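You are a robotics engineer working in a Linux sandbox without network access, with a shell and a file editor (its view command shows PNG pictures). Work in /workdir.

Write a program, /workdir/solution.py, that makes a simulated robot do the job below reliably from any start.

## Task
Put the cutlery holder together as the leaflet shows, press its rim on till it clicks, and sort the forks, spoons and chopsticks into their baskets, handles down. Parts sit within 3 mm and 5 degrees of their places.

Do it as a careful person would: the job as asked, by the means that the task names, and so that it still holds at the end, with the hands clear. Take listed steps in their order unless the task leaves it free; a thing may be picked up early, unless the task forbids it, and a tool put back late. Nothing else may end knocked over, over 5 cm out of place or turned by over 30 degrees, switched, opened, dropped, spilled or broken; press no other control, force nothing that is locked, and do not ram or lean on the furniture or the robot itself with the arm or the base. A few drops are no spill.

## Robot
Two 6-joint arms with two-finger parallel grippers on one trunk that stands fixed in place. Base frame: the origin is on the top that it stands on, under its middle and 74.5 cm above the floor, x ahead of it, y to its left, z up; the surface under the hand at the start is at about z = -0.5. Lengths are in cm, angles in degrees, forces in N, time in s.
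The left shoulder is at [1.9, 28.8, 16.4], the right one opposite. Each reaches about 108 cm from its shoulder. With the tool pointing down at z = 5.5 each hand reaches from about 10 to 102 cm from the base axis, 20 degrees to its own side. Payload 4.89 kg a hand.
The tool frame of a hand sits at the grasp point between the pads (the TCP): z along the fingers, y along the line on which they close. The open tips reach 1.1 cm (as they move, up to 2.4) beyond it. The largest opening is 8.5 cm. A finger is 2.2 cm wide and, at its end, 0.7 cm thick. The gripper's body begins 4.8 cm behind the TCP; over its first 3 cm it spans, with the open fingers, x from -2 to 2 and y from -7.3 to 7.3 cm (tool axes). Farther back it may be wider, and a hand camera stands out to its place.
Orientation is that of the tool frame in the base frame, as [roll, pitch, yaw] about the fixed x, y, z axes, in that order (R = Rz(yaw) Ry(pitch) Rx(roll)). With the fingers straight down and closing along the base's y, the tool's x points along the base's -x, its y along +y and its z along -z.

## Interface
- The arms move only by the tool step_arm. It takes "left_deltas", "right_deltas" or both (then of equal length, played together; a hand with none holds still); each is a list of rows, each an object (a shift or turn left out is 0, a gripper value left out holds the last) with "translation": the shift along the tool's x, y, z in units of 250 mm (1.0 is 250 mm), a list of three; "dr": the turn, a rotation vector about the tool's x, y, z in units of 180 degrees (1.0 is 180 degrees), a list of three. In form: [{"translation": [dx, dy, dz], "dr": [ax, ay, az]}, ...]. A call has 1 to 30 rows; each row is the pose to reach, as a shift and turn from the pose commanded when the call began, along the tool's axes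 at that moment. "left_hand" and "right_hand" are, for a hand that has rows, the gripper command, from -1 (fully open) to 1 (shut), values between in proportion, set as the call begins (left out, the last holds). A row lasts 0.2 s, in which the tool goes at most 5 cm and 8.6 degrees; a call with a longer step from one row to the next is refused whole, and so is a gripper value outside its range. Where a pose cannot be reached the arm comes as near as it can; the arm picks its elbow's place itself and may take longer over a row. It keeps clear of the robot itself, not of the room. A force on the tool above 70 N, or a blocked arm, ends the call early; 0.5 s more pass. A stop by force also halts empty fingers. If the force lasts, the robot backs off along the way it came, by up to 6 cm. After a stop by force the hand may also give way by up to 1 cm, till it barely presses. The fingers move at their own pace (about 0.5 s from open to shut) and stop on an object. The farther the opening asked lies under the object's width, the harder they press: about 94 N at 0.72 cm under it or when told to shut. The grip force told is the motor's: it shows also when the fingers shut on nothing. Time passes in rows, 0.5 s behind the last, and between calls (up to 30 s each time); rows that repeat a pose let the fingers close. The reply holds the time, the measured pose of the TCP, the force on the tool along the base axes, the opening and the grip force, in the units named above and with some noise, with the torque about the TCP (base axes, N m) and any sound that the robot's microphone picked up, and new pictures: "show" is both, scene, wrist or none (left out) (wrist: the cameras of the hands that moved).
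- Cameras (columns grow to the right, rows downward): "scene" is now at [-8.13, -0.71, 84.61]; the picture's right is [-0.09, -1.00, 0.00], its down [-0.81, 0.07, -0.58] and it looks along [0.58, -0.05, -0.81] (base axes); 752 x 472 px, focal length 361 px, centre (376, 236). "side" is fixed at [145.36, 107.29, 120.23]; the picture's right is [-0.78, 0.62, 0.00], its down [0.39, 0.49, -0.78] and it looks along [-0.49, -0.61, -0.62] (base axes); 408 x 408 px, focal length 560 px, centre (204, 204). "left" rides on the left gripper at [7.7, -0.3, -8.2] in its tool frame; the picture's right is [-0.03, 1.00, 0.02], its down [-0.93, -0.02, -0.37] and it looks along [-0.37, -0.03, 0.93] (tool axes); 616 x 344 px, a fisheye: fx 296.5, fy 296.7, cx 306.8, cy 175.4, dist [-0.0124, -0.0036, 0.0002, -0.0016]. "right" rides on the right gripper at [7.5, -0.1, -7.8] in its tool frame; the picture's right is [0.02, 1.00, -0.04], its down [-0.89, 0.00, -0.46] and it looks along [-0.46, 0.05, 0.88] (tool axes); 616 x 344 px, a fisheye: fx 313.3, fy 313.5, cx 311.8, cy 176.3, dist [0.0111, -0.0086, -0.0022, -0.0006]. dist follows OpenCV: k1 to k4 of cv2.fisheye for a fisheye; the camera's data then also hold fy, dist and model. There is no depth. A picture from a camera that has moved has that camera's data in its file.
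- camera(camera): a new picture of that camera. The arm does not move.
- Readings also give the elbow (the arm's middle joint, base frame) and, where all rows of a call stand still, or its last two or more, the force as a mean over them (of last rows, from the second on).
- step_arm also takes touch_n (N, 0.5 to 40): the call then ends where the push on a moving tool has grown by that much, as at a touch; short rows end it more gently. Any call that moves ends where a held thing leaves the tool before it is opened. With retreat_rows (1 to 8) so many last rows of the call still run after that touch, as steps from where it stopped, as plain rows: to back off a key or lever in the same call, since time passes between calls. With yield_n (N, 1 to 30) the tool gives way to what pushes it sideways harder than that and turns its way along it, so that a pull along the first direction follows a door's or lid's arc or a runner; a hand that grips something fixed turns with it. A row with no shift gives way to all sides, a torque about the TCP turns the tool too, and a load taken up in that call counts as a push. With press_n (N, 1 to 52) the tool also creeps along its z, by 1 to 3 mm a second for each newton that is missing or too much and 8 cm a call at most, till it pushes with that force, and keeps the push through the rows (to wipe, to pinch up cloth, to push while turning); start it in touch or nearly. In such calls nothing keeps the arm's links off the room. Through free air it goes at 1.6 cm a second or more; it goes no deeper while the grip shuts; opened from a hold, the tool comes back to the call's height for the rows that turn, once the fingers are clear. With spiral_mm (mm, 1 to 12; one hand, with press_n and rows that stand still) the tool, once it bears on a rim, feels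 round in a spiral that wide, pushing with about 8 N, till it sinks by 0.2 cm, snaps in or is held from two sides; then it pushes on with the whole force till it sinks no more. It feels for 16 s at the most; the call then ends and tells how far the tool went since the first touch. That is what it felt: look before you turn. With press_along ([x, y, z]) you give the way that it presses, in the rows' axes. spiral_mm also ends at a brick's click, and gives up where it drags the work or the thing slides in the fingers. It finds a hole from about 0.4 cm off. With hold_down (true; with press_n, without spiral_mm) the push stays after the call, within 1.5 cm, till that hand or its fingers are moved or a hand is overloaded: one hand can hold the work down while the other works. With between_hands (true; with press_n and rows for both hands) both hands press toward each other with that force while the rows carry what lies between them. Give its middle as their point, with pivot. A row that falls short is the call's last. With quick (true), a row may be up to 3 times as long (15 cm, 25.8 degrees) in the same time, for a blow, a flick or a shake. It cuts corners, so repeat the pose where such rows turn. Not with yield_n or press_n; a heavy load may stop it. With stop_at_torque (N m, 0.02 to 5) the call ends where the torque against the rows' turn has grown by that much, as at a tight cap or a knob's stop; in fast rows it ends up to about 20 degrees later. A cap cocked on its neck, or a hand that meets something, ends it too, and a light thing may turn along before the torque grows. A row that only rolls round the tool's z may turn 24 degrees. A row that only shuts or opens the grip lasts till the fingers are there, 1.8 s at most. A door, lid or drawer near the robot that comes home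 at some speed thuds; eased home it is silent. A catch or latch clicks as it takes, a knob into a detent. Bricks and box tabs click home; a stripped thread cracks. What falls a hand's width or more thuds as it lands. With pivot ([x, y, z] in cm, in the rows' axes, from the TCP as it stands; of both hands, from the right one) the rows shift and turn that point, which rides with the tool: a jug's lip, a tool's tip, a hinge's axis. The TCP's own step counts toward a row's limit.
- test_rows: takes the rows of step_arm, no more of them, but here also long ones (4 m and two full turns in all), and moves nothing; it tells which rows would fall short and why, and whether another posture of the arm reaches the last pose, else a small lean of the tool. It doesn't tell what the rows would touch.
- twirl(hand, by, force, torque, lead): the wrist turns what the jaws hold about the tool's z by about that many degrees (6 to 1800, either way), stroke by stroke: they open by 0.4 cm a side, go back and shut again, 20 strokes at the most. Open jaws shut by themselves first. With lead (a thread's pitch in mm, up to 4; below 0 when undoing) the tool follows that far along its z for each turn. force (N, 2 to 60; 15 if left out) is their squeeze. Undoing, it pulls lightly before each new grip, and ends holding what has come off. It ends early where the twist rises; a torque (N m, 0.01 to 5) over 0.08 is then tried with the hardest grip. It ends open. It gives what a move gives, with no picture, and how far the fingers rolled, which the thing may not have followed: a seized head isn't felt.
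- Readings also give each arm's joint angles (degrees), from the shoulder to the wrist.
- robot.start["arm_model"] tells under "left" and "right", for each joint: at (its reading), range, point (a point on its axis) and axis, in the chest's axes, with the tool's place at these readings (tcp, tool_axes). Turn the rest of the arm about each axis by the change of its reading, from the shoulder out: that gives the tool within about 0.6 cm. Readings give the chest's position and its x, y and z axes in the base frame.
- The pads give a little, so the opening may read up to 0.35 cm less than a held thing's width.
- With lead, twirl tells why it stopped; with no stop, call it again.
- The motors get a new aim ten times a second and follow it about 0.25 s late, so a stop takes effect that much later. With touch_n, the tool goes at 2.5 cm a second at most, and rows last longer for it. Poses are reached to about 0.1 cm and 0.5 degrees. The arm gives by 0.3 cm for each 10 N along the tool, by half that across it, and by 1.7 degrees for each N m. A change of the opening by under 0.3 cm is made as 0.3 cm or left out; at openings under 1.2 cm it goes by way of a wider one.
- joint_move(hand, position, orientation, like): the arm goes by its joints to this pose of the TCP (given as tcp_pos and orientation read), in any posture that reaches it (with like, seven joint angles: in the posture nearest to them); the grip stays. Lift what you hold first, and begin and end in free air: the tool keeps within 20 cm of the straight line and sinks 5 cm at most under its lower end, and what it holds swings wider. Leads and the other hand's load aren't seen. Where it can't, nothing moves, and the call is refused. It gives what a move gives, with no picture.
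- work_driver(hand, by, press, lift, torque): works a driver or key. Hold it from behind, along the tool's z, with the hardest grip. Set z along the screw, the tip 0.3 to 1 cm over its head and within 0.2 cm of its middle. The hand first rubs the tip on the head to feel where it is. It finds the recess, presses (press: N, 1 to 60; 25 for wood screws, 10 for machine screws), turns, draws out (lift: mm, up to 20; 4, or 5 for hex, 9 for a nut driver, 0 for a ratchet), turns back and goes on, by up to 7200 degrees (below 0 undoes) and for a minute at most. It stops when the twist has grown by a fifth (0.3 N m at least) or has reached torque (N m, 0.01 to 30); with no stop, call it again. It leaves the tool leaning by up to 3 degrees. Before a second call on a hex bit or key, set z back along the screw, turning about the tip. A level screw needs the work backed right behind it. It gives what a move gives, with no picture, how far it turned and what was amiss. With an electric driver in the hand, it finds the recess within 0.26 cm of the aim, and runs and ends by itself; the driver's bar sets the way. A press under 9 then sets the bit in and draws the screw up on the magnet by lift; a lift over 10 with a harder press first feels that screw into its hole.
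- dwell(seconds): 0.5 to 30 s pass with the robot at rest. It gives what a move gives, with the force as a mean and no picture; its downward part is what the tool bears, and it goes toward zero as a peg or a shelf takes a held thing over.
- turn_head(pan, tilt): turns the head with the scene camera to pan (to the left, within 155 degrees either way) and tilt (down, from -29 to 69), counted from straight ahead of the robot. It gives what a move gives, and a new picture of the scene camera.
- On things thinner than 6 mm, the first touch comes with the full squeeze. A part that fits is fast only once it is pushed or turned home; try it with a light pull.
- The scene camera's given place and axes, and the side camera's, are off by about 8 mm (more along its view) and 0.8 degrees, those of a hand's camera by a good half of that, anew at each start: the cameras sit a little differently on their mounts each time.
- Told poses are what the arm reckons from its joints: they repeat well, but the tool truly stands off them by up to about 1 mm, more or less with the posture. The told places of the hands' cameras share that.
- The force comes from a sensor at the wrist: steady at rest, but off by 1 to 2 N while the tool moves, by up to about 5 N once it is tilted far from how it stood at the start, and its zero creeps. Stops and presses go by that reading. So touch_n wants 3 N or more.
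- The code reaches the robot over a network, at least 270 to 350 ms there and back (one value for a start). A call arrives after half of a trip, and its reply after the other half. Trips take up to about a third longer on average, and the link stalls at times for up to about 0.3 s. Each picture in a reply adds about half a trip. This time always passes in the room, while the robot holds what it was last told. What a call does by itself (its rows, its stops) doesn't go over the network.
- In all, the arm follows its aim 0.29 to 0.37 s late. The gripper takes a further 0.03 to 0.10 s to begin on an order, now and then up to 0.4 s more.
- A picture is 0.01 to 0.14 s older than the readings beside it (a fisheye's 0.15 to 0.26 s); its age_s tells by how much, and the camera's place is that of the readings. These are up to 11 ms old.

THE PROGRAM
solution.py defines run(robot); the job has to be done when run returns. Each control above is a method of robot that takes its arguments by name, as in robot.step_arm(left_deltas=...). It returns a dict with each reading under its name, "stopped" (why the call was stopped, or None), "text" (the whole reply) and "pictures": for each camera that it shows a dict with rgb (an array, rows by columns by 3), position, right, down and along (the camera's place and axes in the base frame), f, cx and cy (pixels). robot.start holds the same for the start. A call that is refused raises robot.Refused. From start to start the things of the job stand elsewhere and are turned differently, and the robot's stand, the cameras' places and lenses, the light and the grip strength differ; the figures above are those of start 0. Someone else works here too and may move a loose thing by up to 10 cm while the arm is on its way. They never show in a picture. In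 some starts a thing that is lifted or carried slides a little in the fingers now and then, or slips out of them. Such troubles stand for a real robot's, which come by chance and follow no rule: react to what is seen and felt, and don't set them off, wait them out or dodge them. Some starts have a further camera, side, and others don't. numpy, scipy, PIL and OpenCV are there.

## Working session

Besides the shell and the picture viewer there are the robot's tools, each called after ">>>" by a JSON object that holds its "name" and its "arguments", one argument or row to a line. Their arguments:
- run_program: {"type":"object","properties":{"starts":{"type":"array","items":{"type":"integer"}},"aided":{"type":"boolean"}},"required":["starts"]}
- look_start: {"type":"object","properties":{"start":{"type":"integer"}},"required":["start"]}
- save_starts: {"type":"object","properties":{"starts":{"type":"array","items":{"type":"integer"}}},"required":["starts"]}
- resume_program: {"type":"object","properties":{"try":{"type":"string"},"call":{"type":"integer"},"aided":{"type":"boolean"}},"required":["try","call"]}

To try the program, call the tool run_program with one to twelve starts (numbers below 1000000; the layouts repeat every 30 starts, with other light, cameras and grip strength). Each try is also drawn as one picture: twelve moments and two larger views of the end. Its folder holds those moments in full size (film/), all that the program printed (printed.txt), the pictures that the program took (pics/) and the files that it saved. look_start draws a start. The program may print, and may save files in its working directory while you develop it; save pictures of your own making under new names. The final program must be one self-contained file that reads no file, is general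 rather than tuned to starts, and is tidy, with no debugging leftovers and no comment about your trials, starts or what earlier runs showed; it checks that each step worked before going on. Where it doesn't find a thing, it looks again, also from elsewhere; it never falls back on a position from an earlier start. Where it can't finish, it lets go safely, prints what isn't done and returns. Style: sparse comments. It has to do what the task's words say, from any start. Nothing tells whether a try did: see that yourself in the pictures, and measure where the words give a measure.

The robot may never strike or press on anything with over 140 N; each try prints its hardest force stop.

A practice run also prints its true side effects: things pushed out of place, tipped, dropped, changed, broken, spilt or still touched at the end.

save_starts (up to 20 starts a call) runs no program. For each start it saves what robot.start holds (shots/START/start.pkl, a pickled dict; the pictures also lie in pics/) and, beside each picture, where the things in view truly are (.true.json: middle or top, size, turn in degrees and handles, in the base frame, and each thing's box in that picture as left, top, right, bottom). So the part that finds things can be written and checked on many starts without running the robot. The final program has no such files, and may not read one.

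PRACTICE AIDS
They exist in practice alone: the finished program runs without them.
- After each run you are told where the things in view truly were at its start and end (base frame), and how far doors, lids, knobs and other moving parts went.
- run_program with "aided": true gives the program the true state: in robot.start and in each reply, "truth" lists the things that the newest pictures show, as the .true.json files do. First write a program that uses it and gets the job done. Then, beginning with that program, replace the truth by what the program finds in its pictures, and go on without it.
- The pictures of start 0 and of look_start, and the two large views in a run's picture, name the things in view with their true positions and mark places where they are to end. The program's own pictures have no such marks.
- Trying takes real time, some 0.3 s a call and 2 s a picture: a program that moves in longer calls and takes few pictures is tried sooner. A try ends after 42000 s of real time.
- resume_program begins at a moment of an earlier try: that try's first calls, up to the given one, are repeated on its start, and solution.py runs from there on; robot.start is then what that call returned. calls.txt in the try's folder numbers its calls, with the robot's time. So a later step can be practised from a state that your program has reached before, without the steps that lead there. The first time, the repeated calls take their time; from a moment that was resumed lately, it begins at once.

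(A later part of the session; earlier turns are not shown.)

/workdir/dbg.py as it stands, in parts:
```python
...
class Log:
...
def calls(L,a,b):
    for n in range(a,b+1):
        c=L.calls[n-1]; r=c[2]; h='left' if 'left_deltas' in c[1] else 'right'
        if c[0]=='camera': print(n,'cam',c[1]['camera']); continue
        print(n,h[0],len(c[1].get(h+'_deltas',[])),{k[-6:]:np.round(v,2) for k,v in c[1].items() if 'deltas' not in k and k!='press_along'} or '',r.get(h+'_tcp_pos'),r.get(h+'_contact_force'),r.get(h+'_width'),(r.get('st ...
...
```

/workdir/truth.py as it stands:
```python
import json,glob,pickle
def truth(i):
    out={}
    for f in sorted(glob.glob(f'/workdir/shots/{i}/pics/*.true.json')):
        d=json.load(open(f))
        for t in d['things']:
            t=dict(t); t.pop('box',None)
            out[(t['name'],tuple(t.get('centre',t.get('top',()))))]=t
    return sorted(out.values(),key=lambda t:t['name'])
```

```bash
cd /workdir && cat src/55_grasps.py src/30_things.py
```

```text
# ---------------------------------------------------------------- grasps

LAST_RESORT = 50.0


class Grasp:
    """The tool's pose on a thing. One that is not `final` serves only to set the thing down elsewhere.

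    Fingers that come down askew turn the thing square to them as they shut.
    """

    def __init__(self, point, yaw, tilt, width, opening, cost=0.0, final=True, skew=0):
        corner = np.copysign(1.1, tilt)
        leaning = pointing((corner * (abs(tilt) / 45 - 1), 0, 0), 0, tilt) @ shift(-corner, 0, -tip_reach(width))
        self.pose, self.shut_pose = flat(*point, yaw + skew) @ leaning, flat(*point, yaw) @ leaning
        self.point, self.width, self.opening, self.cost, self.final = point, width, opening, cost + abs(skew) / 3, final

    def holding(self, play):
        """The same with the thing in the hand, opened by this much to let go."""
        grasp = copy.copy(self)
        grasp.pose, grasp.opening, grasp.cost = self.shut_pose, min(self.width + play, WIDEST), 0.0
        return grasp


def sleeve_grasps():
    return [Grasp((0, 0, SLEEVE_HEIGHT - 2.5), yaw, tilt, 6.8, WIDEST, abs(tilt) / 20)
            for yaw in (90, -90) for tilt in (0, 20, -20, 40, -40)]


def basket_grasps():
    """By the tab; or by the body, which also serves to lift one that lies on its side."""
    grasps = [Grasp((0, 0, BASKET_HEIGHT + 0.3), yaw, tilt, 0.4, 3.0, abs(tilt) / 20)
              for yaw in (90, -90) for tilt in (0, 20, -20, 35, -35, 50, -50, 62, -62)]
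    for yaw, width in ((0, 7.2), (180, 7.2), (90, 6.0), (-90, 6.0)):
        for tilt in range(-126, 127, 18):
            point = (0, 0, BASKET_HEIGHT - (2.6 if abs(tilt) <= 90 else 4.5))
            grasps += [Grasp(point, yaw, tilt, width, min(width + 1.8, WIDEST), 2 + abs(tilt) / 20, False, skew)
                       for skew in ((0, 10, -10) if abs(tilt) > 50 else (0,))]
    return grasps


def rim_grasps():
    return [Grasp((x, y, 0.72), yaw, 0, 0.8, 3.0)
            for x in (-1.5, 1.5) for y in (-PITCH / 2, PITCH / 2) for yaw in (0, 180)]


def piece_grasps(rod, places, last_resorts):
    """The final ones point toward the handle's end, so that the hand leans down when the piece is upright."""
    grasps = []
    for cost, x in enumerate(places):
        for opening, extra in ((2.6, cost), (1.7, cost + 1.5)):
            for yaw, ahead in ((180, 1), (0, -1)):
                for tilt in (-55, -45, -35, -25, -12, 0, 12, 25, 35, 45):
                    final = tilt * ahead >= 25 and x - rod.spine[0, 0] > 8.5
                    grasps.append(Grasp((x, 0, 0.15), yaw, tilt, rod.width(x), opening, extra + abs(tilt) / 40, final))
    for x in last_resorts:
        point, width, away = (x, 0, 0.15), rod.width(x + np.linspace(-0.5, 0.5, 5)).max(), 180 * (x < 0)
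        grasps += [Grasp(point, yaw, tilt, width, round(width + 0.7, 1), LAST_RESORT + abs(tilt) / 40, False)
                   for yaw in (0, 180) for tilt in (-55, -30, 0, 30)]
        if abs(x) > rod.spine[-1, 0] - 3:
            openings = {skew: round(width + 0.5 + abs(skew) / 40, 1) for skew in (15, -15, 27, -27, 38, -38)}
            grasps += [Grasp(point, away + yaw, tilt, width, opening, LAST_RESORT, False, skew)
                       for yaw, tilt in ((180, -58), (180, -45), (0, 45)) for skew, opening in openings.items()]
    return grasps


GRASPS = {SLEEVE: sleeve_grasps(), RIM: rim_grasps(), **{basket: basket_grasps() for basket in BASKETS},
          CHOPSTICK: piece_grasps(CHOPSTICK.shape, (0.9, -1.8, 3.5), (-9.3, -6.5, 0, 6.5, 9)),
          SPOON: piece_grasps(SPOON.shape, (0.9, -3.5), (-6.4, 0.6, 5.2)),
          FORK: piece_grasps(FORK.shape, (0.6, -3.5), (-6.7, 0.3, 4.8))}
LEAFLET_GRASPS = [Grasp((-0.1, y, SHEET_HEIGHT - 3), yaw, tilt, 0.2, 5.0, abs(y) / 4 + abs(tilt) / 30)
                  for y in (0, 3, -3, 6, -6, 9, -9) for yaw in (90, -90) for tilt in (0, 20, -20, 35, -35, 50, -50)]


# ---------------------------------------------------------------- things

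MAT = 0.8
TRAY_FLOOR, TRAY_WALL = 0.6, 1.5
SLEEVE_HEIGHT, BASKET_HEIGHT, TAB_HEIGHT, RIM_HEIGHT = 8.4, 8.3, 10.4, 1.3
HOLDER_HEIGHT, SLOT_FLOOR = 9.7, 0.4
PITCH = 7.72
WINDOW = (2.875, 3.45)
SLOT_X, SLOT_Y = 1.45, 1.8
SEATS = [shift(0, y, TRAY_FLOOR) for y in (-PITCH, 0, PITCH)]
RIM_SEAT = shift(z=HOLDER_HEIGHT - RIM_HEIGHT)
SLOTS = [(x, y) for x in (-SLOT_X, SLOT_X) for y in (-SLOT_Y, SLOT_Y)]
BASKET_CORE = Box((-2.6, -3.2, 0.5), (2.6, 3.2, BASKET_HEIGHT - 0.1))
HUES = 1.5 * np.eye(3) - 0.5


def not_wood(rgb):
    return -((rgb[..., 0] - rgb[..., 2]) / rgb.sum(-1)).clip(-0.08, 0.3) * 4


def saturation(rgb):
    return (np.ptp(rgb, axis=-1) / (rgb.max(-1) + 10) / 0.45).clip(0, 1)


SHEET = shift(z=0.3) @ turn(y=-30)
SHEET_HALF, SHEET_HEIGHT = 21.0, 29.7


def sheet_edges(step):
    up, slant = (0, 0, 1), SHEET[:3, 2]
    low, high = (apply(SHEET, [[0, -SHEET_HALF, h], [0, SHEET_HALF, h]]) for h in (0, SHEET_HEIGHT))
    return (edge(*low, up, -slant, 3) + edge(*high, up, slant, 3)
            + edge(low[0], high[0], up, (0, -1, 0), step) + edge(low[1], high[1], up, (0, 1, 0), step))


LEAFLET = Shape(sheet_edges(2), pale_on_dark,
                [Box((-0.4, -SHEET_HALF, 0), (0, SHEET_HALF, SHEET_HEIGHT), SHEET),
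                 Box((0, -14, 0), (2, 14, 22), shift(-18.5) @ turn(y=9))])
LEAFLET_FOOT = Box((-19.5, -SHEET_HALF, 0), (0, SHEET_HALF, 3))
SHEET_CORE = Box((-0.4, 0.5 - SHEET_HALF, 0.5), (-0.2, SHEET_HALF - 0.5, SHEET_HEIGHT - 0.5), SHEET)
LEAFLET_FROM_ABOVE = Shape(sheet_edges(6) + frame_edges(9.75, SHEET_HALF, 0.3, at=(-9.75, 0)), any_step, [],
                           hiding=[SHEET_CORE])


def rim_edges():
    pieces = frame_edges(3.81, 12.1, RIM_HEIGHT, trim=1) + frame_edges(3.81, 12.1, 0, -1, trim=1)
    for y in (-PITCH, 0, PITCH):
        pieces += frame_edges(*WINDOW, RIM_HEIGHT, 1, -1, (0, y), 0.5) + frame_edges(*WINDOW, 0.8, -1, -1, (0, y), 0.5)
    return pieces


def sleeve_edges():
    pieces = frame_edges(3.27, 11.63, SLEEVE_HEIGHT, trim=0.5)
    for y in (-PITCH / 2, PITCH / 2):
        pieces += edge((-2.8, y, SLEEVE_HEIGHT - 0.3), (2.8, y, SLEEVE_HEIGHT - 0.3), (0, 0, 1), (0, 1, 0))
    return pieces


def basket_shape(funnel):
    pieces = frame_edges(3, 3.6, BASKET_HEIGHT) + post_edges(3, 3.6, 0.5, BASKET_HEIGHT)
    pieces += frame_edges(2.9, 3.5, 0.15, -1, trim=0.4)
    pieces += frame_edges(0.2, 2.15, TAB_HEIGHT, trim=0.05) + post_edges(0.2, 2.15, BASKET_HEIGHT, TAB_HEIGHT)
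    for slot in SLOTS:
        pieces += frame_edges(*funnel, BASKET_HEIGHT, 1, -1, slot)
    tab = Box((-0.2, -2.15, BASKET_HEIGHT), (0.2, 2.15, TAB_HEIGHT))
    return Shape(pieces, any_step, [Box((-3, -3.6, 0), (3, 3.6, BASKET_HEIGHT)), tab], hiding=[tab, BASKET_CORE])


def ladder(outer, window):
    """The footprint of a frame with three windows."""
    return lambda x, y: (abs(x) < outer[0]) & (abs(y) < outer[1]) & (
        (abs(x) > window[0]) | (np.minimum(abs(y), abs(abs(y) - PITCH)) > window[1]))


def standing_out(feature, size, most):
    """The feature as far as it stands out from its surroundings in thin strokes."""
    return lambda rgb: cv2.morphologyEx(feature(rgb), cv2.MORPH_TOPHAT, np.ones((size, size))).clip(0, most) / most


def sleeve_stencil(level, yaws):
    return Stencil(ladder((3.55, 11.9), (3.0, 3.55)), level + SLEEVE_HEIGHT, standing_out(steeliness, 5, 0.4), yaws)


class Thing:
    def __init__(self, name, shape, pose, kind=None, placed=False):
        self.name, self.shape, self.pose, self.kind, self.placed = name, shape, pose, kind, placed

    @property
    def place(self):
        return self.pose[:3, 3]

    @property
    def middle(self):
        return apply(self.pose, self.shape.points()).mean(0)

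    def on_either_face(self, fit):
        """Tries a way of fitting with each face up, and keeps the face that fits clearly better."""
        fits = {self.shape: fit(self.shape)}
        if fits[self.shape][1] < 0.8:
            fits.update({face: fit(face) for face in self.kind.faces if face is not self.shape})
        self.shape = max(fits, key=lambda face: max(fits[face][1], 0.45) + 0.06 * (face is self.shape))
        return fits[self.shape]


class Kind:
    """A sort of loose thing, and how to find it."""
    slack, head_start, convincing = LEVEL, 0.0, 0.56
    second_thoughts = [shift(x, y) for x in (-0.6, 0, 0.6) for y in (-0.6, 0, 0.6)]

    def __init__(self, name, shape, stencil, count=1):
        self.name, self.shape, self.stencil, self.count = name, shape, stencil, count
        self.faces, self.seated_shape = [shape], shape.on_any_ground()

    def variants(self, guess):
        return [guess]

    def fit(self, shape, views, pose, reaches=(8, 5, 3, 2)):
        return refine(shape, views, pose, self.slack, reaches)

    def refit(self, shape, views, pose):
        """The best fit near a pose that is about right."""
        fits = [self.fit(shape, views, pose, reaches) for reaches in ((4, 3, 2), (8, 5, 3, 2), (14, 9, 5, 3, 2))]
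        if best_fit(fits)[1] < 0.75:
            fits += [self.fit(shape, views, pose @ change, (6, 4, 3, 2)) for change in self.second_thoughts]
        return best_fit(fits, self.head_start)

    def sits_at(self, views, pose):
        slack = (0.1, 0.1, 0.05, 0.2, 0.2, 0.5)
        score = max(refine(self.seated_shape, views, pose, slack, reaches)[1] for reaches in ((3, 2), (5, 3, 2)))
        note('sits', self.name, '%.2f' % score)
        return score > 0.57

    def find(self, views, centre, half):
        """Things that may be of this kind, with their scores."""
        for guess, score in self.stencil.guesses(views, centre, half, 2 * self.count + 6):
            if score > 0.03:
                near = nearest_views(views, self.shape, guess)
                pose, score = best_fit(self.fit(self.shape, near, T) for T in self.variants(guess))
                thing = Thing(self.name, self.shape, pose, self)
                if 0.4 < score < 0.65:
                    thing.pose, score = thing.on_either_face(lambda face: self.refit(face, near, pose))
                yield thing, score


class Frame(Kind):
    """The sleeve or the rim. It rests level, unless it has fallen partly onto something."""

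    def fit(self, shape, views, pose, reaches=(8, 5, 3, 2)):
        fits = [super().fit(shape, views, pose, reaches)]
        for lift in (0.3, 1.2) if fits[0][1] < 0.65 else ():
            aslant, score = refine(shape, views, pose @ shift(z=lift), (3, 3, 1, 6, 12, 10), (10, 6, 4, 3, 2))
            if abs(apply(aslant - pose, shape.points())[:, 2]).max() > 0.6:
                fits.append((aslant, score - 0.1))
        return best_fit(fits, 0.1)


class Basket(Kind):
    slack, convincing = (3, 3, 0.7, 15, 15, 20), 0.52

    def __init__(self, name, channel, funnel):
        def top(x, y):
            mouths = (abs(abs(x) - SLOT_X) <= funnel[0]) & (abs(abs(y) - SLOT_Y) <= funnel[1])
            return (abs(x) < 3) & (abs(y) < 3.6) & ~mouths

        def colour(rgb):
            return (rgb @ self.hue / (cv2.dilate(rgb[..., channel], np.ones((9, 9))) + 10)).clip(0) * 3

        super().__init__(name, basket_shape(funnel), Stencil(top, BASKET_HEIGHT - 0.3, colour, range(-90, 90, 10)))
        self.channel, self.hue = channel, HUES[channel]
        self.blob = Stencil(lambda x, y: np.hypot(x, y) < 4.5, 3.5, colour, [0], 3, 0.4)
        self.seated_shape.edges = self.shape.edges[(abs(self.shape.edges[:, 0, :2]) < (2.9, 3.5)).all(1)]

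    def variants(self, guess):
        leans = ((0, 0), (9, 0), (-9, 0), (0, 9), (0, -9))
        return [guess @ twist([0, 0, BASKET_HEIGHT, x, y, 0]) @ flat(0, 0, -BASKET_HEIGHT, yaw)
                for yaw in (0, 90) for x, y in leans]

    def fit(self, shape, views, pose, reaches=(8, 5, 3, 2)):
        slack = self.slack if tilt_of(pose) < 45 else (1.5, 1.5, 3, 12, 12, 3)
        pose, score = refine(shape, views, pose, slack, reaches)
        return pose, score * self.has_colour(views, pose)

    def refit(self, shape, views, pose):
        fits = [super().refit(shape, views, pose)]
        if tilt_of(pose) > 45:
            fits.append(super().refit(shape, views, pose @ shift(z=BASKET_HEIGHT) @ turn(x=180)))
        return max(fits, key=lambda fit: (hits_of(shape, views, fit[0])[0] - 0.4).sum())

    def find(self, views, centre, half):
        """One that does not stand anywhere may lie on its side."""
        found = list(super().find(views, centre, half))
        for guess, _ in self.blob.guesses(views, centre, half, 3) if best_fit(found)[1] < 0.65 else []:
            near = nearest_views(views, self.shape, guess)
            lying = [guess @ flat(0, 0, height, yaw) @ turn(y=90) @ flat(0, 0, -BASKET_HEIGHT / 2, roll)
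                     for height, roll in ((3, 0), (3.6, 90)) for yaw in range(0, 360, 20)]
            pose, _ = best_fit(self.fit(self.shape, near, T, (14, 9, 5, 3, 2)) for T in lying)
            pose, score = self.refit(self.shape, near, pose)
            if score > 0.6:
                found.append((Thing(self.name, self.shape, pose, self), score))
        return found

    def tint(self, rgb):
        return tone(rgb) @ self.hue

    def has_colour(self, views, pose):
        spots = apply(pose, BASKET_CORE.grid(0.6))
        spots = spots[np.argsort(spots[:, 2])[-120:]]
        rgb = np.vstack([np.zeros(3)] + [view.sample(view.project(spots))[view.sees(spots)] for view in views])
        tints = np.percentile(tone(rgb) @ HUES, 60, axis=0)
        return tints.argmax() == self.channel and tints.max() > 0.15

    def sits_at(self, views, pose):
        return super().sits_at(views, pose) and self.has_colour(views, pose)

    def is_filled(self, view, pose, slot):
        """Whether something that is not of the basket's colour rises from this slot."""
        image, channels = cv2.GaussianBlur(view.rgb, (0, 0), 0.8), [self.channel, int(self.channel == 0)]
        top, mouth = (view.sample(view.project(apply(pose @ shift(z=BASKET_HEIGHT), points)), image)[..., channels].T
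                      for points in (level_grid(2.5, 3, 0.5), level_grid(0.4, 0.7, 0.1) + (*slot, 0.7)))
        own_mix = np.median(top[1] / (top[0] + 1))
        foreign = (mouth[1] - mouth[0] * own_mix) / (mouth[0] + 0.1 * np.percentile(top[0], 75) + 3)
        note('filled', '%.2f' % np.percentile(foreign, 92))
        return np.percentile(foreign, 92) > 0.12


class Stage(Kind):
    """The holder as far as it is built: the baskets in it and its uppermost frame."""
    head_start = 0.06
    second_thoughts = [shift(x, y) for x in (-0.9, 0, 0.9) for y in (-0.9, 0, 0.9)]

    def __init__(self, baskets, frames=(), stencil=None):
        members = [*frames, *((basket.seated_shape, seat) for basket, seat in zip(baskets, SEATS))]
        super().__init__("holder", Assembly(members), stencil)


class Holder(Stage):
    """All parts together. The two edges of a bar of the rim look alike, so the colours beside them count too."""
    convincing = 0.6

    def __init__(self, baskets, rim):
        def windows(x, y):
            return (abs(x) < WINDOW[0]) & (np.minimum(abs(y), abs(abs(y) - PITCH)) < WINDOW[1])

        stencil = Stencil(windows, HOLDER_HEIGHT - 0.3, saturation, range(-24, 25))
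        super().__init__(baskets, [(rim.seated_shape, RIM_SEAT)], stencil)
        sills = np.array([frame_edges(*WINDOW, HOLDER_HEIGHT, 1, -1, seat[:2, 3], 0.4) for seat in SEATS])
        middle, inward = sills[:, :, :2].mean(2), sills[:, :, 3]
        self.probes = np.array([middle - 0.35 * inward, middle + 0.35 * inward, middle + 0.35 * inward - (0, 0, 0.8)])
        self.baskets, self.sides = baskets, inward @ (1, 2, 0)

    def fit(self, shape, views, pose, reaches=(5, 3, 2)):
        pose, score = super().fit(shape, views, pose, reaches)
        probes, hits, seen = apply(pose, self.probes), np.zeros(self.sides.shape), np.zeros(self.sides.shape)
        for view in views:
            rgb = view.sample(view.project(probes))
            bar, *inside = np.stack([basket.tint(rgb[:, k]) for k, basket in enumerate(self.baskets)], 1)
            shown = view.sees(probes).all(0)
            hits += shown * ((np.maximum(*inside) - abs(bar) - 0.1) / 0.15).clip(0, 1)
            seen += shown
        sides = [self.sides == k for k in np.unique(self.sides)]
        framing = min((hits[side].sum() + 2.4) / (seen[side].sum() + 3) for side in sides)
        return pose, np.sqrt(score * framing)


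class Piece(Kind):
    slack = (3, 3, 0.3, 0, 2, 15)
    second_thoughts = [flat(x, 0, z, yaw) for x in (-0.6, 0, 0.6) for z in (-MAT, 0, MAT) for yaw in (0, 180)]

    def __init__(self, name, shape, feature, level, turn_range):
        def outline(x, y):
            return abs(y) < np.interp(x, shape.spine[:, 0], shape.half, 0, 0)

        super().__init__(name, shape, Stencil(outline, level, feature, turn_range, 0.7), 4)
        if not shape.square:
            self.faces.append(shape.turned_over())
        x, y = (0.3, 0.3) if shape.square else (0.5, 1.2)
        self.seated_shape = Shape([], None, [Box((-x, -y, 0), (x, y, SLOT_FLOOR + np.ptp(shape.spine[:, 0])))])

    def variants(self, guess):
        return [guess @ flat(x, 0, 0, yaw) for x in (-2, -1, 0, 1, 2) for yaw in (0, 180)]


TRAY = Kind("tray", Shape(frame_edges(4.1, 12.4, TRAY_WALL, trim=1) + frame_edges(4.06, 12.4, 0, -1, trim=1),
                          black_on_wood, [Box((-4.1, -12.4, 0), (4.1, 12.4, TRAY_WALL))], outline=True),
            Stencil(lambda x, y: (abs(x) < 4.2) & (abs(y) < 12.4), 1.2, not_wood, range(-24, 25, 2), 1.1, 0.4))
RIM = Frame("rim", Shape(rim_edges(), black_on_wood, [Box((-3.81, -12.1, 0), (3.81, 12.1, RIM_HEIGHT))], outline=True),
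            Stencil(ladder((3.85, 12.15), (2.85, 3.4)), 1.0, not_wood, range(-90, 90, 3)))
SLEEVE = Frame("sleeve", Shape(sleeve_edges(), bright_line, [Box((-3.4, -11.7, 0), (3.4, 11.7, SLEEVE_HEIGHT))]),
               sleeve_stencil(0, range(-90, 90, 2)))
GREEN_BASKET = Basket("green basket", 1, (0.88, 0.88))
BLUE_BASKET = Basket("blue basket", 2, (0.97, 1.24))
RED_BASKET = Basket("red basket", 0, (0.97, 1.24))
CHOPSTICK = Piece("chopstick", Rod([(-10.5, 0.33, 1.05, 0), (10.5, 0.17, 1.05, 0)], None, red_on_plain),
                  standing_out(redness, 7, 0.5), 1.05, range(-90, 90, 2))
SPOON = Piece("spoon", Rod([(-7.87, 0.4, 0.33, 0), (-7.4, 0.62, 0.3, 0), (-6.2, 0.67, 0.38, 0), (-3, 0.56, 0.73, 0),
                            (0, 0.4, 1.12, 0), (2.2, 0.43, 1.09, 0), (3, 1.05, 1.05, 0.4), (4, 1.55, 1.1, 0.85),
                            (5.1, 1.7, 1.12, 1), (6.2, 1.55, 1.17, 0.85), (7.2, 1.02, 1.2, 0.45), (7.83, 0.35, 1.2, 0)],
                           0.1, pale_on_dark), standing_out(paleness, 17, 0.7), 0.9, range(-180, 180, 4))
FORK = Piece("fork", Rod([(-8.25, 0.4, 0.33, 0), (-7.7, 0.64, 0.3, 0), (-6.5, 0.67, 0.37, 0), (-3, 0.56, 0.75, 0),
                          (0, 0.41, 1.11, 0), (1.8, 0.41, 0.91, 0), (3, 1.02, 0.52, 0), (4.2, 1.28, 0.33, 0),
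                          (6, 1.2, 0.37, 0), (8.19, 1.02, 1.15, 0)],
                         0.1, pale_on_dark), standing_out(paleness, 17, 0.7), 0.6, range(-180, 180, 4))
BASKETS, PIECES = (GREEN_BASKET, BLUE_BASKET, RED_BASKET), (CHOPSTICK, SPOON, FORK)
KINDS = (SLEEVE, *BASKETS, RIM, *PIECES)
LOOKALIKES = {SPOON: FORK, FORK: SPOON}
BASKET_ROW = Stage(BASKETS)
STAGES = {kind: Stage(BASKETS[:count], [(SLEEVE.shape, SEATS[1])], sleeve_stencil(TRAY_FLOOR, range(-24, 25, 2)))
          for count, kind in enumerate((SLEEVE, *BASKETS))}
STAGES[RIM] = Holder(BASKETS, RIM)
```

View /workdir/runs/036_start240/film.png

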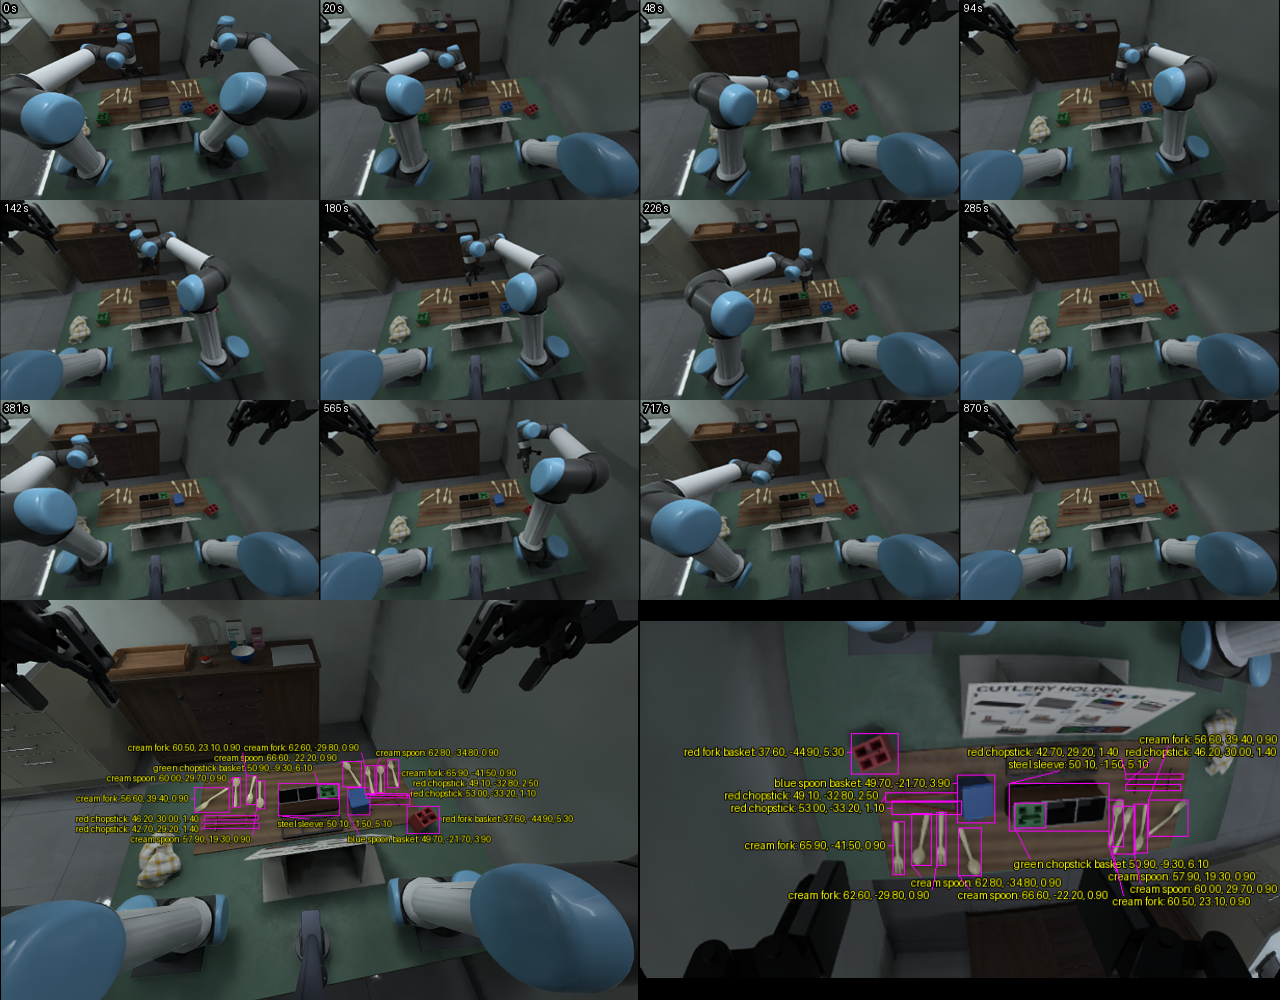

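```bash
cd /workdir && cat dbg.py; cat > /tmp/a.py <<'E'
from dbg import *
L=Log('036_start240')
calls(L,141,153)
E
./py /tmp/a.py | cut -c1-260
```

```text
import glob,pickle,json,time,os,sys
for f in sorted(glob.glob('/workdir/src/*.py')): exec(compile(open(f).read(),f,'exec'))
np.set_printoptions(suppress=True,precision=2,linewidth=170)
def loadpic(f):
    d=json.load(open(f[:-4]+'.json')); d['rgb']=cv2.imread(f)[:,:,::-1].copy(); return d
def draw(view,items,sc=2,reach=3,gamma=0.7,crop=None):
    im=cv2.resize((255*(view.rgb.clip(0,255)/255)**gamma).astype(np.uint8)[:,:,::-1],None,fx=sc,fy=sc,interpolation=cv2.INTER_CUBIC)
    P=lambda uv:tuple(np.round(((uv+.5)*sc-.5)*16).astype(int)); al=[]
    for shape,T in items:
        f=shape.match(view,T,reach)
        for p,uv,s in zip(view.project(apply(T,f[0])),f[2],f[3]):
            cv2.circle(im,P(p),20,(0,255,255),-1,cv2.LINE_AA,4); al.append(p)
            if s>0: cv2.line(im,P(p),P(uv),(255,0,255),1,cv2.LINE_AA,4)
    if crop:
        c=(np.min(al,0)+np.max(al,0))/2*sc if al else np.array(im.shape[1::-1])/2
        im=cv2.getRectSubPix(im,crop,tuple(map(float,np.round(c)-.5)))
    return im
def sheet(ims,cols,out='/workdir/v/a.png'):
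    ims=list(ims)
    h=max(i.shape[0] for i in ims);w=max(i.shape[1] for i in ims)
    ims=[cv2.copyMakeBorder(np.ascontiguousarray(i),0,h-i.shape[0],0,w-i.shape[1],0) for i in ims]
    while len(ims)%cols: ims.append(np.zeros_like(ims[0]))
    cv2.imwrite(out,np.vstack([np.hstack(ims[i:i+cols]) for i in range(0,len(ims),cols)]))
def ps(T): return '%s %s'%(T[:3,3].round(2),rotvec(T).round(1))
def label(im,t): im=np.ascontiguousarray(im); cv2.putText(im,str(t),(3,13),0,0.45,(0,255,255),1); return im
def loadsurvey(d):
    tray,leaf,out=pickle.load(open(d+'/survey.pkl','rb')); V=[]
    for o in out:
        v=View.__new__(View); v.__dict__=o; v.rgb=v.rgb.astype(np.float32); v.blinds=Boxes([Box(*b) for b in o['blinds']]+[b.at(leaf) for b in LEAFLET.boxes]); V.append(v)
    return tray,leaf,V
SURV=sorted(os.path.dirname(f) for f in glob.glob('/workdir/runs/*/survey.pkl'))
def startof(d): return int(d.rstrip('/').split('start')[-1])
from truth import truth
class Log:
    def __init__(s,d):
        s.d=d=glob.glob('/workdir/runs/'+d)[-1] if not os.path.isdir(d) else d; s.start,s.calls=pickle.load(open(d+'/log.pkl','rb'))
    def readings(s,n):
        r=dict(s.start)
        for c in s.calls[:n]:
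            if isinstance(c[2],dict): r.update(c[2])
        return r
    def tool(s,n,h):
        r=s.readings(n); T=shift(*r[h+'_tcp_pos']); T[:3,:3]=Rotation.from_euler('xyz',r[h+'_orientation'],degrees=True).as_matrix(); return T
    def pic(s,n):
        h,p=next(iter(s.calls[n-1][2]['pictures'].items())); f=sorted(glob.glob('%s/pics/*_%s.png'%(s.d,h)),key=lambda f:int(os.path.basename(f).split('_')[0]))[sum(1 for c in s.calls[:n] if isinstance(c[2],dict) and h in c[2]['pictures'])]; return h,dict(p,rgb=cv2.imread(f)[:,:,::-1].copy())
    def shots(s): return [(n+1,c[1]['camera']) for n,c in enumerate(s.calls) if c[0]=='camera']
    def view(s,n,mount=np.eye(4)):
        r=s.readings(n); return View(s.pic(n)[1],mount,[b.at(s.tool(n,h)) for h in ('left','right') for b in finger_boxes(r[h+'_width'])])
import re
def mounts(L):
    txt=open(L.d+'/notes.txt').read(); return {m[0]:twist(np.array(eval(m[1]))) for m in re.findall(r'MOUNT (\w+) (\[.*?\])',txt)}
def P(s):
    v=np.array(re.findall(r'-?\d+\.?\d*',s),float); return twist(v)
def lview(L,n): return L.view(n,mounts(L)[L.calls[n-1][1]['camera']])
def takes(L):
    txt=open(L.d+'/notes.txt').read(); out=[]
    for n,h,name,p in re.findall(r'#(\d+) +take \((\w+),([a-z ]+)(\[.*?\]\[.*?\]),Grasp\) ->',txt):
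        n=int(n); k=max(j for j in range(n) if L.calls[j][1].get(h+'_hand')==1.0); out.append((n,h,name,P(p),inv(L.tool(k,h))@P(p)))
    return out
def calls(L,a,b):
    for n in range(a,b+1):
        c=L.calls[n-1]; r=c[2]; h='left' if 'left_deltas' in c[1] else 'right'
        if c[0]=='camera': print(n,'cam',c[1]['camera']); continue
        print(n,h[0],len(c[1].get(h+'_deltas',[])),{k[-6:]:np.round(v,2) for k,v in c[1].items() if 'deltas' not in k and k!='press_along'} or '',r.get(h+'_tcp_pos'),r.get(h+'_contact_force'),r.get(h+'_width'),(r.get('stopped') or '')[11:17],r.get('heard',''))
def piece_blinds(L,n,H):
    txt=open(L.d+'/notes.txt').read(); out=[]; K={k.name:k for k in KINDS}
    for m,name,sl in re.findall(r'#(\d+) stands (\w+) \[.*?\]\[.*?\] \[(.*?)\]',txt):
        if int(m)<n:
            k=K[name]; half=(0.3,0.3) if k is CHOPSTICK else (0.5,1.2)
            out.append(Box((-half[0],-half[1],0),(*half,np.ptp(k.shape.spine[:,0])+.4),H@shift(*map(float,sl.split()[:2]),.6)))
    for m,h,name,p,hold in takes(L):
        if m<n and not any(c[1].get(h+'_hand',1)<1 for c in L.calls[m:n]) and L.readings(n)[h+'_width']>.2:
            out+=[b.at(L.tool(n,h)@hold) for b in K[name].shape.boxes]
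    return out
HOLDERS=(('019_start36',flat(43.2,1.6,.17,-5.5)),('019_start31',flat(44.9,-3.2,.37,2.7)),('019_start35',flat(47.55,3.6,.02,3.2)))
def notes(L): return open(L.d+'/notes.txt').read()
def tray0(L): return P(re.findall(r'MOUNT \w+ \[.*?\] \S+ (.*)',notes(L))[-1])
def holder(L): return P(re.findall(r'stands \w+ (\[.*?\]\[.*?\])',notes(L))[-1])
def moves(L):
    lk={h:Linkage(np.add(L.start["chest position"], L.start["arm_model"][h]["point"][0])) for h in ('left','right')}
    for n,c in enumerate(L.calls,1):
        if c[0]=='step_arm' and isinstance(c[2],dict):
            h='left' if 'left_deltas' in c[1] else 'right'; r=c[2]
            T=shift(*r[h+'_tcp_pos']); T[:3,:3]=Rotation.from_euler('xyz',r[h+'_orientation'],degrees=True).as_matrix()
            a=lk[h].angles(T[None]); cs,rad=lk[h].spheres(a,hand_spheres(r[h+'_width'])); yield n,h,T,a[0],cs[0],rad,r
def crop(L,n,p,sc=2.2,size=(620,400)):
    v=lview(L,n); c=v.project(np.array(p,float)); im=cv2.resize((255*(v.rgb/255)**.7).astype(np.uint8)[:,:,::-1],None,fx=sc,fy=sc,interpolation=cv2.INTER_CUBIC)
    return label(cv2.getRectSubPix(im,size,tuple(map(float,c*sc))),'%s #%d'%(L.d[-3:],n))
141 cam right
142 r 15  [53.55, -22.69, 18.78] [0.2, -0.8, 0.5] 8.53  
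143 cam right
144 r 14  [49.21, -21.09, 9.64] [-1.5, 0.4, 0.8] 8.53  
145 cam right
146 r 3  [49.1, -21.19, 8.69] [-2.5, 0.5, 1.4] 8.53  
147 r 0 {'econds': np.float64(0.5)} [49.1, -21.19, 8.68] [-1.8, 0.5, 1.3] 8.53  
148 r 14 {'ouch_n': np.int64(5)} [49.07, -21.21, 4.08] [-1.9, -0.3, 0.9] 8.53  
149 r 3 {'t_hand': np.float64(1.0)} [49.09, -21.2, 4.18] [-1.9, 0.6, 0.8] 7.96  
150 r 3 {'t_hand': np.float64(-1.0)} [49.09, -21.2, 4.18] [-2.0, 0.1, 0.9] 8.53  
151 r 5  [49.05, -21.21, 11.18] [-1.7, 0.4, 0.3] 8.53  
152 r 4  [49.07, -21.22, 17.33] [-1.7, -0.2, 0.1] 8.53  
153 r 11  [48.64, -2.72, 21.89] [0.0, 0.1, 0.3] 8.53  
```

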